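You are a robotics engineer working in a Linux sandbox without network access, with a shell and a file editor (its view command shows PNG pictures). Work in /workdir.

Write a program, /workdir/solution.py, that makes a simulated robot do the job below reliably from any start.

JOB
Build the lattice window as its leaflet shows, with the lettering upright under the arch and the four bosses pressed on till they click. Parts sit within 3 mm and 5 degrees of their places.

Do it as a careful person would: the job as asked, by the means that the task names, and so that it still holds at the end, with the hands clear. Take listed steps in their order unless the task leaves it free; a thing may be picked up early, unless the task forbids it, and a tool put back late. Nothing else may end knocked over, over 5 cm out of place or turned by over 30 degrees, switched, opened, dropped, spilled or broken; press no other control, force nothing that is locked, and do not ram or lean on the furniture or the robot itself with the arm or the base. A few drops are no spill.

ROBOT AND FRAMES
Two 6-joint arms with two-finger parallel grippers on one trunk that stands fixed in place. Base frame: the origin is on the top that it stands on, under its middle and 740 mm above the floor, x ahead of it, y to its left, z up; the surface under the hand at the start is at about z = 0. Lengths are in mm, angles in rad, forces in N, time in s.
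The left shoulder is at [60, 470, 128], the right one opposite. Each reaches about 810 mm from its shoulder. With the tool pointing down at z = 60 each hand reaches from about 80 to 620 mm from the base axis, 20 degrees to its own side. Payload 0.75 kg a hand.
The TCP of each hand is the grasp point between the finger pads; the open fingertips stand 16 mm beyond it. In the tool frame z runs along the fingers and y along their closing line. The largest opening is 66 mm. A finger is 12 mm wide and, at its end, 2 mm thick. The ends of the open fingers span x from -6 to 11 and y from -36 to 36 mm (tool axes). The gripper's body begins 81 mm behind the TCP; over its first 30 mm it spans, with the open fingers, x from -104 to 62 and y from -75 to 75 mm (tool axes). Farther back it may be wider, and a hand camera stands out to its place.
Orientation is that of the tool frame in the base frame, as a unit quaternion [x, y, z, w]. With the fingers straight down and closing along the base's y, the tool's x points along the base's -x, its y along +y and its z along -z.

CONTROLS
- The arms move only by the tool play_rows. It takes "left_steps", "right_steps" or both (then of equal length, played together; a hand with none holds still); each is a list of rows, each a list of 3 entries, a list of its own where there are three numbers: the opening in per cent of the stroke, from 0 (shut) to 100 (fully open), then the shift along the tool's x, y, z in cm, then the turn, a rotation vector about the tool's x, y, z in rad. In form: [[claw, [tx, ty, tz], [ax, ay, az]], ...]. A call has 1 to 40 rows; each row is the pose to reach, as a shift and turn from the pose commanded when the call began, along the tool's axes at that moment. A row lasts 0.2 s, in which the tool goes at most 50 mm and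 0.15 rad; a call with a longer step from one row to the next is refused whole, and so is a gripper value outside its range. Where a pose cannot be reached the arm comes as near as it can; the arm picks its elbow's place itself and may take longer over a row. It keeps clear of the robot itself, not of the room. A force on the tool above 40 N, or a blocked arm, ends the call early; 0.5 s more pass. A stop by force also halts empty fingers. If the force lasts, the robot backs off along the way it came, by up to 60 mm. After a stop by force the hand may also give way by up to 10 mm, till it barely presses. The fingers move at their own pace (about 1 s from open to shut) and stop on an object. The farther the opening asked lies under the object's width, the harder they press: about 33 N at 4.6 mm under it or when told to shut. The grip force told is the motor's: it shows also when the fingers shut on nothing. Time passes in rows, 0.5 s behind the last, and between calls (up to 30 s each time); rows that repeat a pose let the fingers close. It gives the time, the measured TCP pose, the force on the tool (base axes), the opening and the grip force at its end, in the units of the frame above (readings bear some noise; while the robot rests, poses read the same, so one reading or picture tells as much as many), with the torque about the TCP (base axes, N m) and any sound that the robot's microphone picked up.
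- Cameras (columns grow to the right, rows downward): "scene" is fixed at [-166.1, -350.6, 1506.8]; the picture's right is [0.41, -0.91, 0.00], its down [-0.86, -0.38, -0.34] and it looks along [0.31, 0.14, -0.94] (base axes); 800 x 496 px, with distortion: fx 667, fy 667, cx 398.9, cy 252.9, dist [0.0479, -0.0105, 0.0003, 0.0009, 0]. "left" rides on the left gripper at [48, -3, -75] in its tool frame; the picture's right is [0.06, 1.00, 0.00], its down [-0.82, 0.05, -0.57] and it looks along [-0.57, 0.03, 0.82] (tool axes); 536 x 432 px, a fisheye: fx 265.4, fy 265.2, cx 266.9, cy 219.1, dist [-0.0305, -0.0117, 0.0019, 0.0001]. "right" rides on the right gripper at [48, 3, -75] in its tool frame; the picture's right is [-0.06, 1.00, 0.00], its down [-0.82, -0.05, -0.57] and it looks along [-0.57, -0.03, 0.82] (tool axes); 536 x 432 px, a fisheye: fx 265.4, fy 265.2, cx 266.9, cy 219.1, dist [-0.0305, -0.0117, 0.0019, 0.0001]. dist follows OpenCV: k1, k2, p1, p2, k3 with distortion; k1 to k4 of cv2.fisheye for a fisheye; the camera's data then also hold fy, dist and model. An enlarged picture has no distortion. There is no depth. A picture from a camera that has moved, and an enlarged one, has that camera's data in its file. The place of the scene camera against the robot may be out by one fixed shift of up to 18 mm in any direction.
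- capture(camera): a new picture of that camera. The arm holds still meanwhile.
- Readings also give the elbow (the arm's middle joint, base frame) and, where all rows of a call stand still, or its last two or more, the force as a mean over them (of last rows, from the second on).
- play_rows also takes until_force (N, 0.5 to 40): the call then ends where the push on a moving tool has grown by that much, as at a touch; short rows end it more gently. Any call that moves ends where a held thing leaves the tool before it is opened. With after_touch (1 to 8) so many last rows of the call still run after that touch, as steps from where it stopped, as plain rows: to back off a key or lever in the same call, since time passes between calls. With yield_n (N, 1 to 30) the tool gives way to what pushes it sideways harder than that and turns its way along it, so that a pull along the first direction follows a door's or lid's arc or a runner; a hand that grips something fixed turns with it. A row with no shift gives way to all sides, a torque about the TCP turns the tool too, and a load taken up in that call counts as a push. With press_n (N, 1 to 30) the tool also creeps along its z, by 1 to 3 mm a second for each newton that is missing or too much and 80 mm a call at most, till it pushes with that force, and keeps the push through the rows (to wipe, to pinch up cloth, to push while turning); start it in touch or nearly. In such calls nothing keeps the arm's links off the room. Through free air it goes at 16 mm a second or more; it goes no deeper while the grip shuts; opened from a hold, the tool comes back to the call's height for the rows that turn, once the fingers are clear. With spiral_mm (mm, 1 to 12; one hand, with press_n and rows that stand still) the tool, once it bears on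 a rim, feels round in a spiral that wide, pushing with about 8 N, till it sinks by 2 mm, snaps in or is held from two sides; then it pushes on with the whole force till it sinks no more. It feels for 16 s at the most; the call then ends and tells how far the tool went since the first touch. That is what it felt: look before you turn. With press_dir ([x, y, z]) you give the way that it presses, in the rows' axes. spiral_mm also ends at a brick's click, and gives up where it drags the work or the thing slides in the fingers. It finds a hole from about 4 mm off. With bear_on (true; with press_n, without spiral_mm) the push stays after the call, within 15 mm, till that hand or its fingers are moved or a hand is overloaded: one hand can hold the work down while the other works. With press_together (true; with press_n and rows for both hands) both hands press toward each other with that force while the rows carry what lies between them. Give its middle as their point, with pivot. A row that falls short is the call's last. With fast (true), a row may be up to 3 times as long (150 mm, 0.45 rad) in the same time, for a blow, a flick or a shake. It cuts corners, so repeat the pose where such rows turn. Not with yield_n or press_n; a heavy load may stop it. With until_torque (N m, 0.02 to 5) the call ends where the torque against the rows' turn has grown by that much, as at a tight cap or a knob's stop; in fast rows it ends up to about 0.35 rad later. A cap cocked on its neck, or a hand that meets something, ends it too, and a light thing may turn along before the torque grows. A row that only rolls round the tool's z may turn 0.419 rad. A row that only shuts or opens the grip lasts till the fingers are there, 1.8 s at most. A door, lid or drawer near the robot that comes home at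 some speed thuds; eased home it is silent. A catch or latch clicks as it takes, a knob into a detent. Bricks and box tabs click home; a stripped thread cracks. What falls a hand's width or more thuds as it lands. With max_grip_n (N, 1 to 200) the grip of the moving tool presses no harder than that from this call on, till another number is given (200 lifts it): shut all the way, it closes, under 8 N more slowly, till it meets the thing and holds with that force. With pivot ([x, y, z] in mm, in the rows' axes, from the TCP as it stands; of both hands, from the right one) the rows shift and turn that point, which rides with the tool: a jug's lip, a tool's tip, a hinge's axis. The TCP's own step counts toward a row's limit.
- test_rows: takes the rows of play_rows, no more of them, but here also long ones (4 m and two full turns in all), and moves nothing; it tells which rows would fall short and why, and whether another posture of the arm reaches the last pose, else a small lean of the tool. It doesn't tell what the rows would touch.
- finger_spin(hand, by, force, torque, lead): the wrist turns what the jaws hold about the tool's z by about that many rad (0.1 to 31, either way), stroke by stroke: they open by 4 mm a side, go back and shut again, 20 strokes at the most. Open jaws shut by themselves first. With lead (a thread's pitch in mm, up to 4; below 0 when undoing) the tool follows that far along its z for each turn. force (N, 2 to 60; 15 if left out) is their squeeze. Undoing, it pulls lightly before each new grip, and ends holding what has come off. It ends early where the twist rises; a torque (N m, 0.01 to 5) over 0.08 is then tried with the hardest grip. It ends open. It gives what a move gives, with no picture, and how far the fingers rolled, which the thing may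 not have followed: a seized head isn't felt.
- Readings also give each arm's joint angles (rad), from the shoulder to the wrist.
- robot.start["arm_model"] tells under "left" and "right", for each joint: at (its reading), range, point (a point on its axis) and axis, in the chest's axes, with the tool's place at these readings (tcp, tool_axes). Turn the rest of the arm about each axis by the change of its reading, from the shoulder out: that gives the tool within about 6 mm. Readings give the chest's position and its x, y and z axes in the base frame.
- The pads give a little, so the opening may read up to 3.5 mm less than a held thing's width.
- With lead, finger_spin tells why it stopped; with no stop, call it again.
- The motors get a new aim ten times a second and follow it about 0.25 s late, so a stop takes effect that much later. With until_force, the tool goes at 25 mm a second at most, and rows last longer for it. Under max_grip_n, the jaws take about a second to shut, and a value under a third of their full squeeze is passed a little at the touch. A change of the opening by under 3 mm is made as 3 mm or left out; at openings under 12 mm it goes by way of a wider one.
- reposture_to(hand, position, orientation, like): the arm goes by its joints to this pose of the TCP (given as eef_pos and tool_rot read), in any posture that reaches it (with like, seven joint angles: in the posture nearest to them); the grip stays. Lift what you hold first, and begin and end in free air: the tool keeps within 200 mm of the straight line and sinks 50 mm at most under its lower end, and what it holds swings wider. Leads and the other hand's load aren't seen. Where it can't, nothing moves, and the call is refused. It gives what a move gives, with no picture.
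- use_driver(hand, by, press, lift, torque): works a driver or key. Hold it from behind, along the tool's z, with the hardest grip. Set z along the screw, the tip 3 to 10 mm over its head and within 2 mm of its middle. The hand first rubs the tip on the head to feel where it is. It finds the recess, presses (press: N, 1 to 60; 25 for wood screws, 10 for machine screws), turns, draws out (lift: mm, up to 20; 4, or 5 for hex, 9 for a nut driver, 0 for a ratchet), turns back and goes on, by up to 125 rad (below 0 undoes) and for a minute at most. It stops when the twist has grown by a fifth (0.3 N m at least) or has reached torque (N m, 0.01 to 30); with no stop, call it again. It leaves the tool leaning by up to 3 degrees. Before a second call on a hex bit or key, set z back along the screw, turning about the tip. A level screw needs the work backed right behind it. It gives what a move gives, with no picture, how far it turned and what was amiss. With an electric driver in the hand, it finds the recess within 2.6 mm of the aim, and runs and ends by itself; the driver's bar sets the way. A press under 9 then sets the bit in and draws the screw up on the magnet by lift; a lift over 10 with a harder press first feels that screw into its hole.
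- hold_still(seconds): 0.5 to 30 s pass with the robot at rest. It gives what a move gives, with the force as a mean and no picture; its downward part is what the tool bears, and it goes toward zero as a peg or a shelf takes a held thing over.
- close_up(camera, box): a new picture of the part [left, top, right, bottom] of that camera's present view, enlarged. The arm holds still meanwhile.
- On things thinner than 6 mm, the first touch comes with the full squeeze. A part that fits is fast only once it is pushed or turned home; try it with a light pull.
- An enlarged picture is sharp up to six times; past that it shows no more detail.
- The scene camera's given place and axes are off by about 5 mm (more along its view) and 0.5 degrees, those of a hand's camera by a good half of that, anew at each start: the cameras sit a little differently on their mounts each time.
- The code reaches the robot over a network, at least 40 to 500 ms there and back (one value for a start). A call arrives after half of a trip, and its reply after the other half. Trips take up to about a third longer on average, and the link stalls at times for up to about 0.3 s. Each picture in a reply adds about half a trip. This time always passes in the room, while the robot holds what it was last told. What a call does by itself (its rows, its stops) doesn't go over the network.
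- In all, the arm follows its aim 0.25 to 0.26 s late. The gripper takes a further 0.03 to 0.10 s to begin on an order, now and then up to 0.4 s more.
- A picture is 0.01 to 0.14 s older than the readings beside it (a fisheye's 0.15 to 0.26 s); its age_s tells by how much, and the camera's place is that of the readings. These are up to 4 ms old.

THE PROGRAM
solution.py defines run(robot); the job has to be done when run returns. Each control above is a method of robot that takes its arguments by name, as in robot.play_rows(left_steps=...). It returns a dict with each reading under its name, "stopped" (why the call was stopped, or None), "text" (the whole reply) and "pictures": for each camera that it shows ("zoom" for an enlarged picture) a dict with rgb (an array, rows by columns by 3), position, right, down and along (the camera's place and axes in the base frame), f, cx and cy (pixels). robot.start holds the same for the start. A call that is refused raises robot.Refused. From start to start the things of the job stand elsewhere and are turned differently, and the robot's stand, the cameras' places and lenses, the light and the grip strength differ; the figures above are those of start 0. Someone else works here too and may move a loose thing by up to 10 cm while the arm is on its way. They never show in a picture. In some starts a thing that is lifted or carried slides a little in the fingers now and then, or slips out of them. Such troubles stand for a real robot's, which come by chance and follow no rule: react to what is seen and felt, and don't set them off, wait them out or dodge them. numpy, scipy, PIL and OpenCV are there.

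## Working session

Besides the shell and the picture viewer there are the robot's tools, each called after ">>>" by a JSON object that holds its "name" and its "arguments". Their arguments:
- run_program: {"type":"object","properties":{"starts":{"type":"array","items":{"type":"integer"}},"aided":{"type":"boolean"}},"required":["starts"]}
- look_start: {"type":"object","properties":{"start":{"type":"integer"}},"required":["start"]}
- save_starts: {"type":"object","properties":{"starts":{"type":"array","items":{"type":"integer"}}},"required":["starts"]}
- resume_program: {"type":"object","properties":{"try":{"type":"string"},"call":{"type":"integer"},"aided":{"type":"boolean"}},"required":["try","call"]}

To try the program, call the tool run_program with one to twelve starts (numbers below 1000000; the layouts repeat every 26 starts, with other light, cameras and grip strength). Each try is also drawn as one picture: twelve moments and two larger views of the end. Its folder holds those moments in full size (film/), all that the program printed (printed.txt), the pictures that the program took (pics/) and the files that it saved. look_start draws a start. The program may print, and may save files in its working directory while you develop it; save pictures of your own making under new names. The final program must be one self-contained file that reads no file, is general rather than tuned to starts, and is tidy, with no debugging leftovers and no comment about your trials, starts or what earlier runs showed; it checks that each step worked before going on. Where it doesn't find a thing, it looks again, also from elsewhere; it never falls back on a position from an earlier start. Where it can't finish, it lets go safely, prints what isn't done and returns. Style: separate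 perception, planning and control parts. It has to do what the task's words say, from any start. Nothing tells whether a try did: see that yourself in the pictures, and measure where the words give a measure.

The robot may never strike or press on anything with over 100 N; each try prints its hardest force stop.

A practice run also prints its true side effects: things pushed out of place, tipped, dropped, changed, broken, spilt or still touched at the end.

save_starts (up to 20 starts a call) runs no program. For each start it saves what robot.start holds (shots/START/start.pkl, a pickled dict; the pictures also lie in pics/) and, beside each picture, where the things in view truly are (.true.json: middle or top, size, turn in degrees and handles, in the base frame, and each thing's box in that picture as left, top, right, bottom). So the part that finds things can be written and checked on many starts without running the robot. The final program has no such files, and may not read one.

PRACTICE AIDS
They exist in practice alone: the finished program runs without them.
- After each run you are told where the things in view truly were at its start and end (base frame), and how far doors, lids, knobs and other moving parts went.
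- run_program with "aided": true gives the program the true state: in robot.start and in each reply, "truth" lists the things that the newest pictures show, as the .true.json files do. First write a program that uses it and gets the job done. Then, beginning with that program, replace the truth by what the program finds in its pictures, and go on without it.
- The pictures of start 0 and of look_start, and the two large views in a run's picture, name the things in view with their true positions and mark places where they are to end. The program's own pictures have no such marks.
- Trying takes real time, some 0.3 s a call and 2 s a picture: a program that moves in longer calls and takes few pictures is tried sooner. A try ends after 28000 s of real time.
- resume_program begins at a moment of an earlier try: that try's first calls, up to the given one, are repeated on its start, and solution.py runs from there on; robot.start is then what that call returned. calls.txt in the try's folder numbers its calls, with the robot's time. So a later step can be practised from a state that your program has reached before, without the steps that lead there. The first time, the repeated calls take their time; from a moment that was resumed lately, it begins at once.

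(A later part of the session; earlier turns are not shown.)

>>> {"name": "run_program", "arguments": {"starts": [0,2,11,24], "aided": true}}

```text
start 0: the program ran to its end; ended at 166 s after 183 calls; force stops 0; side effects: none; picture: runs/011_start0/film.png
truly, at the start (base frame, mm): long lattice bar middle [141.0, 124.0, 8.0], turned 99.0 degrees; long lattice bar middle [235.0, 265.0, 8.0], turned -63.0 degrees; long lattice bar middle [315.0, 143.0, 8.0], turned 90.0 degrees; flowered lattice bar middle [265.0, -320.0, 8.0], turned 12.0 degrees; flowered lattice bar middle [123.0, -134.0, 8.0], turned 155.0 degrees; flowered lattice bar middle [480.0, -147.0, 8.0], turned -107.0 degrees; flowered lattice bar middle [270.0, -408.0, 8.0], turned -2.0 degrees; window jamb middle [294.0, -473.0, 8.0], turned -6.0 degrees; window jamb middle [198.0, -631.0, 8.0], turned -63.0 degrees; window sill middle [383.0, 245.0, 8.0], turned 92.0 degrees; arched lintel middle [448.0, 253.0, 8.0], turned -88.0 degrees; corner boss middle [552.0, -470.0, 8.0], turned 141.0 degrees; corner boss middle [349.0, -619.0, 8.0], turned -49.0 degrees; corner boss middle [390.0, -332.0, 8.0], turned -71.0 degrees; corner boss middle [456.0, -566.0, 8.0], turned -36.0 degrees; window frame middle [320.0, -100.0, 24.0], turned -90.0 degrees
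truly, at the end (base frame, mm): long lattice bar middle [141.0, 124.0, 8.0], turned 99.0 degrees; long lattice bar middle [235.0, 265.0, 8.0], turned -63.0 degrees; long lattice bar middle [315.0, 143.0, 8.0], turned 90.0 degrees; flowered lattice bar middle [265.0, -320.0, 8.0], turned 12.0 degrees; flowered lattice bar middle [123.0, -134.0, 8.0], turned 155.0 degrees; flowered lattice bar middle [480.0, -147.0, 8.0], turned -107.0 degrees; flowered lattice bar middle [270.0, -408.0, 8.0], turned -2.0 degrees; window jamb middle [294.0, -473.0, 8.0], turned -6.0 degrees; window jamb middle [198.0, -631.0, 8.0], turned -63.0 degrees; window sill middle [383.0, 245.0, 8.0], turned 92.0 degrees; arched lintel middle [448.0, 253.0, 8.0], turned -88.0 degrees; corner boss middle [552.0, -470.0, 8.0], turned 141.0 degrees; corner boss middle [349.0, -619.0, 8.0], turned -49.0 degrees; corner boss middle [390.0, -332.0, 8.0], turned -71.0 degrees; corner boss middle [456.0, -566.0, 8.0], turned -36.0 degrees; window frame middle [320.0, -100.0, 24.0], turned -90.0 degrees

start 2: the program ran to its end; ended at 181 s after 180 calls; force stops 0; side effects: none; picture: runs/011_start2/film.png
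truly, at the start (base frame, mm): long lattice bar middle [45.0, 137.0, 8.0], turned 156.0 degrees; long lattice bar middle [189.0, 341.0, 8.0], turned -112.0 degrees; long lattice bar middle [264.0, 382.0, 8.0], turned -84.0 degrees; flowered lattice bar middle [216.0, -131.0, 8.0], turned 13.0 degrees; flowered lattice bar middle [510.0, -271.0, 8.0], turned -17.0 degrees; flowered lattice bar middle [301.0, -481.0, 8.0], turned -142.0 degrees; flowered lattice bar middle [190.0, -244.0, 8.0], turned -174.0 degrees; window jamb middle [257.0, -346.0, 8.0], turned 1.0 degrees; window jamb middle [284.0, -389.0, 8.0], turned 0.0 degrees; window sill middle [328.0, 360.0, 8.0], turned -90.0 degrees; arched lintel middle [397.0, 366.0, 8.0], turned -88.0 degrees; corner boss middle [396.0, -118.0, 8.0], turned -32.0 degrees; corner boss middle [407.0, -24.0, 8.0], turned 83.0 degrees; corner boss middle [411.0, -452.0, 8.0], turned 21.0 degrees; corner boss middle [345.0, -189.0, 8.0], turned 6.0 degrees; window frame middle [270.0, 50.0, 24.0], turned -90.0 degrees
truly, at the end (base frame, mm): long lattice bar middle [45.0, 137.0, 8.0], turned 156.0 degrees; long lattice bar middle [189.0, 341.0, 8.0], turned -112.0 degrees; long lattice bar middle [264.0, 382.0, 8.0], turned -84.0 degrees; flowered lattice bar middle [216.0, -131.0, 8.0], turned 13.0 degrees; flowered lattice bar middle [510.0, -271.0, 8.0], turned -17.0 degrees; flowered lattice bar middle [301.0, -481.0, 8.0], turned -142.0 degrees; flowered lattice bar middle [190.0, -244.0, 8.0], turned -174.0 degrees; window jamb middle [257.0, -346.0, 8.0], turned 1.0 degrees; window jamb middle [284.0, -389.0, 8.0], turned 0.0 degrees; window sill middle [328.0, 360.0, 8.0], turned -90.0 degrees; arched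 lintel middle [397.0, 366.0, 8.0], turned -88.0 degrees; corner boss middle [396.0, -118.0, 8.0], turned -32.0 degrees; corner boss middle [407.0, -24.0, 8.0], turned 83.0 degrees; corner boss middle [411.0, -452.0, 8.0], turned 21.0 degrees; corner boss middle [345.0, -189.0, 8.0], turned 6.0 degrees; window frame middle [270.0, 50.0, 24.0], turned -90.0 degrees

start 11: the program ran to its end; ended at 199 s after 183 calls; force stops 0; side effects: none; picture: runs/011_start11/film.png
truly, at the start (base frame, mm): long lattice bar middle [256.0, 373.0, 8.0], turned -95.0 degrees; long lattice bar middle [87.0, 222.0, 8.0], turned 94.0 degrees; long lattice bar middle [336.0, 457.0, 8.0], turned 90.0 degrees; flowered lattice bar middle [489.0, 96.0, 8.0], turned 96.0 degrees; flowered lattice bar middle [211.0, -146.0, 8.0], turned -179.0 degrees; flowered lattice bar middle [398.0, -176.0, 8.0], turned -135.0 degrees; flowered lattice bar middle [392.0, -457.0, 8.0], turned -144.0 degrees; window jamb middle [322.0, -280.0, 8.0], turned 1.0 degrees; window jamb middle [199.0, -340.0, 8.0], turned -8.0 degrees; window sill middle [413.0, 399.0, 8.0], turned -102.0 degrees; arched lintel middle [520.0, 406.0, 8.0], turned -88.0 degrees; corner boss middle [426.0, -80.0, 8.0], turned -125.0 degrees; corner boss middle [147.0, -27.0, 8.0], turned -144.0 degrees; corner boss middle [92.0, -25.0, 8.0], turned 83.0 degrees; corner boss middle [297.0, -67.0, 8.0], turned -112.0 degrees; window frame middle [320.0, 100.0, 24.0], turned -90.0 degrees
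truly, at the end (base frame, mm): long lattice bar middle [256.0, 373.0, 8.0], turned -95.0 degrees; long lattice bar middle [87.0, 222.0, 8.0], turned 94.0 degrees; long lattice bar middle [336.0, 457.0, 8.0], turned 90.0 degrees; flowered lattice bar middle [489.0, 96.0, 8.0], turned 96.0 degrees; flowered lattice bar middle [211.0, -146.0, 8.0], turned -179.0 degrees; flowered lattice bar middle [398.0, -176.0, 8.0], turned -135.0 degrees; flowered lattice bar middle [392.0, -457.0, 8.0], turned -144.0 degrees; window jamb middle [322.0, -280.0, 8.0], turned 1.0 degrees; window jamb middle [199.0, -340.0, 8.0], turned -8.0 degrees; window sill middle [413.0, 399.0, 8.0], turned -102.0 degrees; arched lintel middle [520.0, 406.0, 8.0], turned -88.0 degrees; corner boss middle [426.0, -80.0, 8.0], turned -125.0 degrees; corner boss middle [147.0, -27.0, 8.0], turned -144.0 degrees; corner boss middle [92.0, -25.0, 8.0], turned 83.0 degrees; corner boss middle [297.0, -67.0, 8.0], turned -112.0 degrees; window frame middle [320.0, 100.0, 24.0], turned -90.0 degrees

start 24: the program ran to its end; ended at 173 s after 178 calls; force stops 0; side effects: none; picture: runs/011_start24/film.png
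truly, at the start (base frame, mm): long lattice bar middle [223.0, 386.0, 8.0], turned -91.0 degrees; long lattice bar middle [59.0, 193.0, 8.0], turned -34.0 degrees; long lattice bar middle [288.0, 412.0, 8.0], turned 90.0 degrees; flowered lattice bar middle [255.0, -140.0, 8.0], turned 0.0 degrees; flowered lattice bar middle [403.0, -5.0, 8.0], turned 84.0 degrees; flowered lattice bar middle [297.0, -275.0, 8.0], turned -9.0 degrees; flowered lattice bar middle [492.0, -272.0, 8.0], turned -35.0 degrees; window jamb middle [167.0, -333.0, 8.0], turned 6.0 degrees; window jamb middle [273.0, -488.0, 8.0], turned 39.0 degrees; window sill middle [369.0, 395.0, 8.0], turned 79.0 degrees; arched lintel middle [489.0, 437.0, 8.0], turned 93.0 degrees; corner boss middle [388.0, -150.0, 8.0], turned 1.0 degrees; corner boss middle [325.0, -192.0, 8.0], turned -123.0 degrees; corner boss middle [327.0, -101.0, 8.0], turned -9.0 degrees; corner boss middle [141.0, -164.0, 8.0], turned 6.0 degrees; window frame middle [270.0, 50.0, 24.0], turned -90.0 degrees
truly, at the end (base frame, mm): long lattice bar middle [223.0, 386.0, 8.0], turned -91.0 degrees; long lattice bar middle [59.0, 193.0, 8.0], turned -34.0 degrees; long lattice bar middle [288.0, 412.0, 8.0], turned 90.0 degrees; flowered lattice bar middle [255.0, -140.0, 8.0], turned 0.0 degrees; flowered lattice bar middle [403.0, -5.0, 8.0], turned 84.0 degrees; flowered lattice bar middle [297.0, -275.0, 8.0], turned -9.0 degrees; flowered lattice bar middle [492.0, -272.0, 8.0], turned -35.0 degrees; window jamb middle [167.0, -333.0, 8.0], turned 6.0 degrees; window jamb middle [273.0, -488.0, 8.0], turned 39.0 degrees; window sill middle [369.0, 395.0, 8.0], turned 79.0 degrees; arched lintel middle [489.0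, 437.0, 8.0], turned 93.0 degrees; corner boss middle [388.0, -150.0, 8.0], turned 1.0 degrees; corner boss middle [325.0, -192.0, 8.0], turned -123.0 degrees; corner boss middle [327.0, -101.0, 8.0], turned -9.0 degrees; corner boss middle [141.0, -164.0, 8.0], turned 6.0 degrees; window frame middle [270.0, 50.0, 24.0], turned -90.0 degrees
```

```bash
cd /workdir && wc -l src/*.py dev/*.py && cat build.py && cat src/a_base.py src/b_kit.py
```

```text
  106 src/a_base.py
  233 src/b_kit.py
  223 src/c_vision.py
   64 src/d_scene.py
  105 src/e_chain.py
  199 src/f_plan.py
  117 src/g_arm.py
  183 src/h_job.py
    8 dev/a3.py
   16 dev/e1.py
   19 dev/e2.py
   17 dev/e3.py
   36 dev/e4.py
   28 dev/g1.py
   32 dev/g2.py
   26 dev/g3.py
   41 dev/g4.py
   42 dev/geo.py
   85 dev/harness.py
   36 dev/kin.py
   36 dev/lib0.py
   34 dev/load.py
   14 dev/mont.py
   12 dev/rect.py
   15 dev/sheet.py
   11 dev/show.py
    9 dev/t1.py
   11 dev/t2.py
   12 dev/t3.py
   42 dev/t4.py
   21 dev/t5.py
   13 dev/t6.py
   13 dev/t7.py
    4 dev/t8.py
   35 dev/x1.py
   22 dev/x2.py
 1920 total
"""python3 build.py [final | extra dev files]: joins src/*.py into solution.py."""
import sys,glob
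text=''.join(open(f).read() for f in sorted(glob.glob('/workdir/src/*.py')))
if sys.argv[1:]==['final']: text=''.join(l for l in text.splitlines(True) if not l.rstrip().endswith('#D'))
else: text+=''.join(open(f).read() for f in ['/workdir/dev/harness.py']+sys.argv[1:])
compile(text,'solution.py','exec');open('/workdir/solution.py','w').write(text);print(len(text.splitlines()),'lines')
"""Builds the lattice window: three long bars, four flowered bars, two jambs, sill, lintel, four bosses.

The arms are soft and their readings are millimetres off, while the joints of the kit leave under
a millimetre of play. So every part is steered by the hand camera, which measures the held part
and the frame in the same picture.

Parts of this file: geometry, the kit, perception, planning, control, the job.
Lengths are in mm, angles in rad; a pose is a 4 x 4 matrix.
"""
import itertools
from dataclasses import dataclass, replace

import cv2
import numpy as np
from scipy import ndimage
from scipy.optimize import linear_sum_assignment
from scipy.spatial.transform import Rotation

# ======================================================================================
# Geometry
# ======================================================================================

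SIDES = ("left", "right")
UP = np.array([0.0, 0.0, 1.0])
TIP = np.array([3.0, 0.0, 16.0])


def rot(vector):
    return cv2.Rodrigues(np.array(vector, float))[0]


def rotvec(matrix):
    return Rotation.from_matrix(matrix).as_rotvec()


def pose(place=(0, 0, 0), axes=None):
    T = np.eye(4)
    T[:3, 3] = place
    if axes is not None:
        T[:3, :3] = axes
    return T


def flat(x, y, z=0.0, yaw=0.0):
    return pose((x, y, z), rot((0, 0, yaw)))


def inv(T):
    return pose(-T[:3, :3].T @ T[:3, 3], T[:3, :3].T)


def apply(T, points):
    return np.asarray(points) @ T[:3, :3].T + T[:3, 3]


def shifted(T, by):
    return pose(T[:3, 3] + by, T[:3, :3])


def motion(twist):
    """The pose made of a shift (first three) and a rotation vector (last three)."""
    return pose(twist[:3], rot(twist[3:]))


def twist_of(T):
    return np.r_[T[:3, 3], rotvec(T[:3, :3])]


def yaw_of(T):
    return np.arctan2(T[1, 0], T[0, 0])


def level(T, z=0.0):
    return flat(T[0, 3], T[1, 3], z, yaw_of(T))


def wrap(angle, period=2 * np.pi):
    return (angle + period / 2) % period - period / 2


def norm(vectors):
    return np.linalg.norm(vectors, axis=-1)


def unit(vectors):
    return vectors / np.maximum(norm(vectors), 1e-9)[..., None]


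def angle_between(a, b):
    return np.arccos(np.clip(unit(a) @ unit(b), -1, 1))


def read_pose(reply, side):
    return pose(reply[side + "_eef_pos"], Rotation.from_quat(reply[side + "_tool_rot"]).as_matrix())


def hand_pose(tip, heading=0.0, lean=0.0):
    """The tool pointing down with its fingertips at tip; it faces heading and leans back from that."""
    axes = rot((0, 0, heading)) @ rot((0, np.pi - lean, 0))
    return pose(tip - axes @ TIP, axes)


def heading_of(tool):
    return np.arctan2(-tool[0, 1], tool[1, 1])


# ======================================================================================
# The kit: shapes of the parts (origin in the middle of the underside, x along the part)
# ======================================================================================

PINE, RED, WALNUT = (200, 148, 80), (160, 50, 50), (110, 72, 62)
BLUE, GOLD, BRASS = (65, 72, 125), (240, 190, 110), (145, 90, 20)
PAPER, TABLE, DARK = (235, 230, 200), (170, 128, 90), (45, 22, 18)

HEIGHT, LAP, NOTCH = 16.0, 7.8, 13.6
ROWS, COLUMNS = (-38.0, 0.0, 38.0), (-57.0, -19.0, 19.0, 57.0)
PIN_X, PIN_Y = 103.0, 84.0
PANE_TOP, FRAME_TOP, PIN_TOP = 6.0, 22.0, 47.0
PINS = list(itertools.product((-PIN_X, PIN_X), (-PIN_Y, PIN_Y)))
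LABEL = (42.0, 9.0)
UNKNOWN = (np.nan,) * 3


class Shape:
    """A solid made of boxes, with sample points on every edge that a picture can show."""

    SPACING = 2.0

    def __init__(self, boxes, colour):
        self.boxes = np.array(boxes, float).reshape(-1, 3, 2)
        self.colours = np.tile(np.array(colour, float), (len(self.boxes), 1))
        self.points, self.tangents, self.steps = np.zeros((3, 0, 3))
        self.posts = []
        self.low, self.high = self.boxes[:, :, 0].min(0), self.boxes[:, :, 1].max(0)

    def add_samples(self, points, tangents, step):
        """step is the colour on the edge's left, seen from above, less that on its right."""
        self.points = np.vstack([self.points, points])
        self.tangents = np.vstack([self.tangents, np.broadcast_to(unit(tangents), points.shape)])
        self.steps = np.vstack([self.steps, np.broadcast_to(step, points.shape)])

    def keep_samples(self, chosen):
        self.points, self.tangents, self.steps = self.points[chosen], self.tangents[chosen], self.steps[chosen]

    def add_line(self, a, b, step=UNKNOWN):
        a, b = np.array(a, float), np.array(b, float)
        length = norm(b - a) - 2
        count = max(1, round(length / self.SPACING))
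        along = 1 + (np.arange(count) + 0.5) * length / count
        self.add_samples(a + along[:, None] * unit(b - a), b - a, step)

    def add_ring(self, centre, radii, count, step=UNKNOWN, arc=(0, 2 * np.pi)):
        turn = arc[0] + (np.arange(count) + 0.5) * (arc[1] - arc[0]) / count
        scale = np.r_[np.broadcast_to(radii, 2), 0]
        self.add_samples(centre + scale * np.c_[np.cos(turn), np.sin(turn), turn],
                         scale * np.c_[-np.sin(turn), np.cos(turn), turn], step)

    def add_patch(self, corners, z, step):
        for a, b in zip(corners, corners[1:] + corners[:1]):
            self.add_line((*a, z), (*b, z), step)

    def add_box(self, box, colour):
        """A box that hides what is behind it, but has no edges of its own."""
        self.boxes = np.vstack([self.boxes, np.reshape(box, (1, 3, 2))])
        self.colours = np.vstack([self.colours, colour])
        self.low, self.high = self.boxes[:, :, 0].min(0), self.boxes[:, :, 1].max(0)

    def with_box_edges(self):
        """Samples the outer edges of the union of the boxes."""
        cuts = [np.unique(self.boxes[:, k].round(4)) for k in range(3)]
        cells = np.stack(np.meshgrid(*[(c[1:] + c[:-1]) / 2 for c in cuts], indexing="ij"), -1)[..., None, :]
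        full = np.pad(((cells > self.boxes[:, :, 0]) & (cells < self.boxes[:, :, 1])).all(-1).any(-1), 1)
        for axis in range(3):
            order = [axis, (axis + 1) % 3, (axis + 2) % 3]
            grid = full.transpose(order).astype(int)
            edge = grid[:, :-1, :-1] + grid[:, 1:, :-1] + grid[:, :-1, 1:] + grid[:, 1:, 1:] == 1
            for j, k in np.argwhere(edge.any(0)):
                for ends in np.flatnonzero(np.diff(edge[:, j, k])).reshape(-1, 2):
                    line = np.zeros((2, 3))
                    line[:, order] = [(cuts[axis][i], cuts[order[1]][j], cuts[order[2]][k]) for i in ends]
                    self.add_line(*line)
        return self

    def edges(self, eye):
        """Points, tangents, colour steps and weights, with the outlines of round posts as seen from eye."""
        points, tangents, steps = [self.points], [self.tangents], [self.steps]
        for x, y, radius, foot, top in self.posts:
            bearing = np.arctan2(eye[1] - y, eye[0] - x)
            spread = np.arccos(min(1.0, radius / max(np.hypot(eye[0] - x, eye[1] - y), 1e-6)))
            z = np.arange(foot + 1, top, 1.5)
            for turn in (bearing - spread, bearing + spread):
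                points.append((x + radius * np.cos(turn), y + radius * np.sin(turn), 0) + z[:, None] * UP)
                tangents.append(np.tile(UP, (len(z), 1)))
                steps.append(np.zeros((len(z), 3)))
        points = np.vstack(points)
        return points, np.vstack(tangents), np.vstack(steps), np.ones(len(points))

    def bodies(self, T):
        return [(self, T)]


class Assembly:
    """The frame with the parts that are in it. These have some play, so their edges count for less."""

    def __init__(self, frame):
        self.members = [(frame, np.eye(4))]

    def edges(self, eye):
        pieces = []
        for k, (shape, T) in enumerate(self.members):
            points, tangents, steps, weights = shape.edges(apply(inv(T), eye))
            piece = apply(T, points), tangents @ T[:3, :3].T, steps, weights * (0.3 if k else 1)
            pieces.append([column[::2 if k else 1] for column in piece])
        return [np.concatenate(column) for column in zip(*pieces)]

    def bodies(self, T):
        return [(shape, T @ place) for shape, place in self.members]


def spans(half, centres, gap=NOTCH):
    """What is left of [-half, half] when gaps are cut at the centres."""
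    ends = [-half] + [c + s * gap / 2 for c in centres for s in (-1, 1)] + [half]
    return list(zip(ends[::2], ends[1::2]))


def rectangle(x, y):
    return [(x, y), (-x, y), (-x, -y), (x, -y)]


def frame_shape():
    boxes = []
    for s in (-1, 1):
        side, end = sorted((s * 89, s * 117)), sorted((s * 70, s * 98))
        boxes += [(*sorted((s * 101.9, s * 117)), -98, 98, 0, FRAME_TOP), (*side, -98, 98, 0, PANE_TOP),
                  (-117, 117, *sorted((s * 82.9, s * 98)), 0, FRAME_TOP), (-117, 117, *end, 0, PANE_TOP)]
        boxes += [(*side, *span, 0, FRAME_TOP) for span in spans(98, ROWS)]
        boxes += [(*span, *end, 0, FRAME_TOP) for span in spans(117, COLUMNS)]
    shape = Shape(boxes, WALNUT).with_box_edges()
    shape.keep_samples(shape.points[:, 2] > 15)
    shape.add_box((-89, 89, -70, 70, 0, PANE_TOP), BLUE)
    shape.add_patch(rectangle(89, 70), PANE_TOP, (-30, 5, 60))
    for x, y in PINS:
        shape.posts.append((x, y, 2.9, FRAME_TOP, PIN_TOP - 4))
        shape.add_box((x - 2, x + 2, y - 2, y + 2, 0, PIN_TOP), BRASS)
    return shape


def long_shape():
    teeth = [(*span, -5.85, 5.85, 0, HEIGHT) for span in spans(101, COLUMNS)]
    return Shape([(-101, 101, -5.85, 5.85, 0, LAP)] + teeth, PINE).with_box_edges()


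def flowered_shape():
    teeth = [(*span, -5.85, 5.85, 0, HEIGHT) for span in spans(82, ROWS)]
    shape = Shape([(-82, 82, -5.85, 5.85, HEIGHT - LAP, HEIGHT)] + teeth, PINE).with_box_edges()
    for x in ROWS:
        shape.add_ring((x, 0, HEIGHT), 1.25, 6, np.subtract(GOLD, RED))
        for turn in np.pi / 4 + np.arange(4) * np.pi / 2:
            shape.add_ring((x + 2.85 * np.cos(turn), 2.85 * np.sin(turn), HEIGHT), 1.7, 3,
                           np.subtract(RED, PINE), (turn - 1.5, turn + 1.5))
    return shape


def paint_band(shape, start, end, diamonds):
    """The gold lines and diamonds on top of a red part."""
    step = np.subtract(GOLD, RED)
    for y in (-8.55, 8.55):
        shape.add_line((start, y - 0.7, HEIGHT), (end, y - 0.7, HEIGHT), step)
        shape.add_line((end, y + 0.7, HEIGHT), (start, y + 0.7, HEIGHT), step)
    pitch = (end - start) / diamonds
    for x in start + (np.arange(diamonds) + 0.5) * pitch:
        shape.add_patch([(x + 0.456 * pitch, 0), (x, 6.8), (x - 0.456 * pitch, 0), (x, -6.8)], HEIGHT, step)
        shape.add_ring((x, 0, HEIGHT), 2.06, 8, step)


def bore_holes(shape, x, z):
    for centre in ((-x, 0, z), (x, 0, z)):
        shape.add_ring(centre, 3.8, 16, np.subtract(DARK, RED))


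def jamb_shape():
    shape = Shape([(-97, 97, -12.85, 12.85, 0, LAP), (-70, 70, -12.85, 12.85, 0, HEIGHT)], RED).with_box_edges()
    paint_band(shape, -66, 66, 7)
    bore_holes(shape, PIN_Y, LAP)
    return shape


def rail_shape(half):
    feet = [(*span, -12.85, 12.85, 0, HEIGHT) for span in spans(half, (-PIN_X, PIN_X), 27.7)]
    shape = Shape([(-half, half, -12.85, 12.85, HEIGHT - LAP, HEIGHT)] + feet, RED).with_box_edges()
    bore_holes(shape, PIN_X, HEIGHT)
    return shape


def sill_shape():
    shape = rail_shape(132)
    shape.add_patch(rectangle(*LABEL), HEIGHT, np.subtract(PAPER, RED))
    paint_band(shape, -86, -46, 2)
    paint_band(shape, 46, 86, 2)
    return shape


def lintel_shape():
    shape = rail_shape(148)
    shape.keep_samples((shape.points[:, 1] < 12) | (abs(shape.points[:, 0]) > 56))
    for band in ((-143.3, -123.3, 1), (-86.2, 86.2, 9), (123.3, 143.3, 1)):
        paint_band(shape, *band)
    shape.add_ring((0, 13, 15), (54.6, 24.5), 40, np.subtract(RED, TABLE), (0, np.pi))
    for half, top in ((48, 24), (35, 31), (14, 36.4)):
        shape.add_box((-half, half, 12, top, 0, 15), RED)
    return shape


def boss_shape():
    radius, shoulder = 10.95, 9.0
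    corners = (radius - 0.1) * np.array([(np.cos(a), np.sin(a)) for a in np.radians((15, 30, 45, 60, 75))])
    shape = Shape([(-x, x, -y, y, 0, shoulder) for x, y in corners] + [(-4, 4, -4, 4, 0, HEIGHT)], BRASS)
    shape.add_ring((0, 0, 0.2), radius, 48, np.subtract(BRASS, TABLE))
    shape.add_ring((0, 0, shoulder), radius, 48, (0, 0, 0))
    shape.posts.append((0, 0, radius, 0, shoulder))
    return shape


FRAME = frame_shape()
SHAPES = {"long bar": long_shape(), "flowered bar": flowered_shape(), "jamb": jamb_shape(),
          "sill": sill_shape(), "lintel": lintel_shape(), "boss": boss_shape()}

# The leaflet's steps in their order: the seats of each kind of part, in the frame's axes.
SEATS = {"long bar": [flat(0, y, PANE_TOP) for y in ROWS],
         "flowered bar": [flat(x, 0, PANE_TOP, np.pi / 2) for x in COLUMNS],
         "jamb": [flat(x, 0, FRAME_TOP, np.pi / 2) for x in (-PIN_X, PIN_X)],
         "sill": [flat(0, -PIN_Y, FRAME_TOP)],
         "lintel": [flat(0, PIN_Y, FRAME_TOP)],
         "boss": [flat(x, y, FRAME_TOP + HEIGHT) for x, y in PINS]}

# How far above its seat a part first meets the rim of its slot or the tip of its pin.
ENTRY = {"long bar": 16, "flowered bar": 16, "jamb": 25, "sill": 17, "lintel": 17, "boss": 9}
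```

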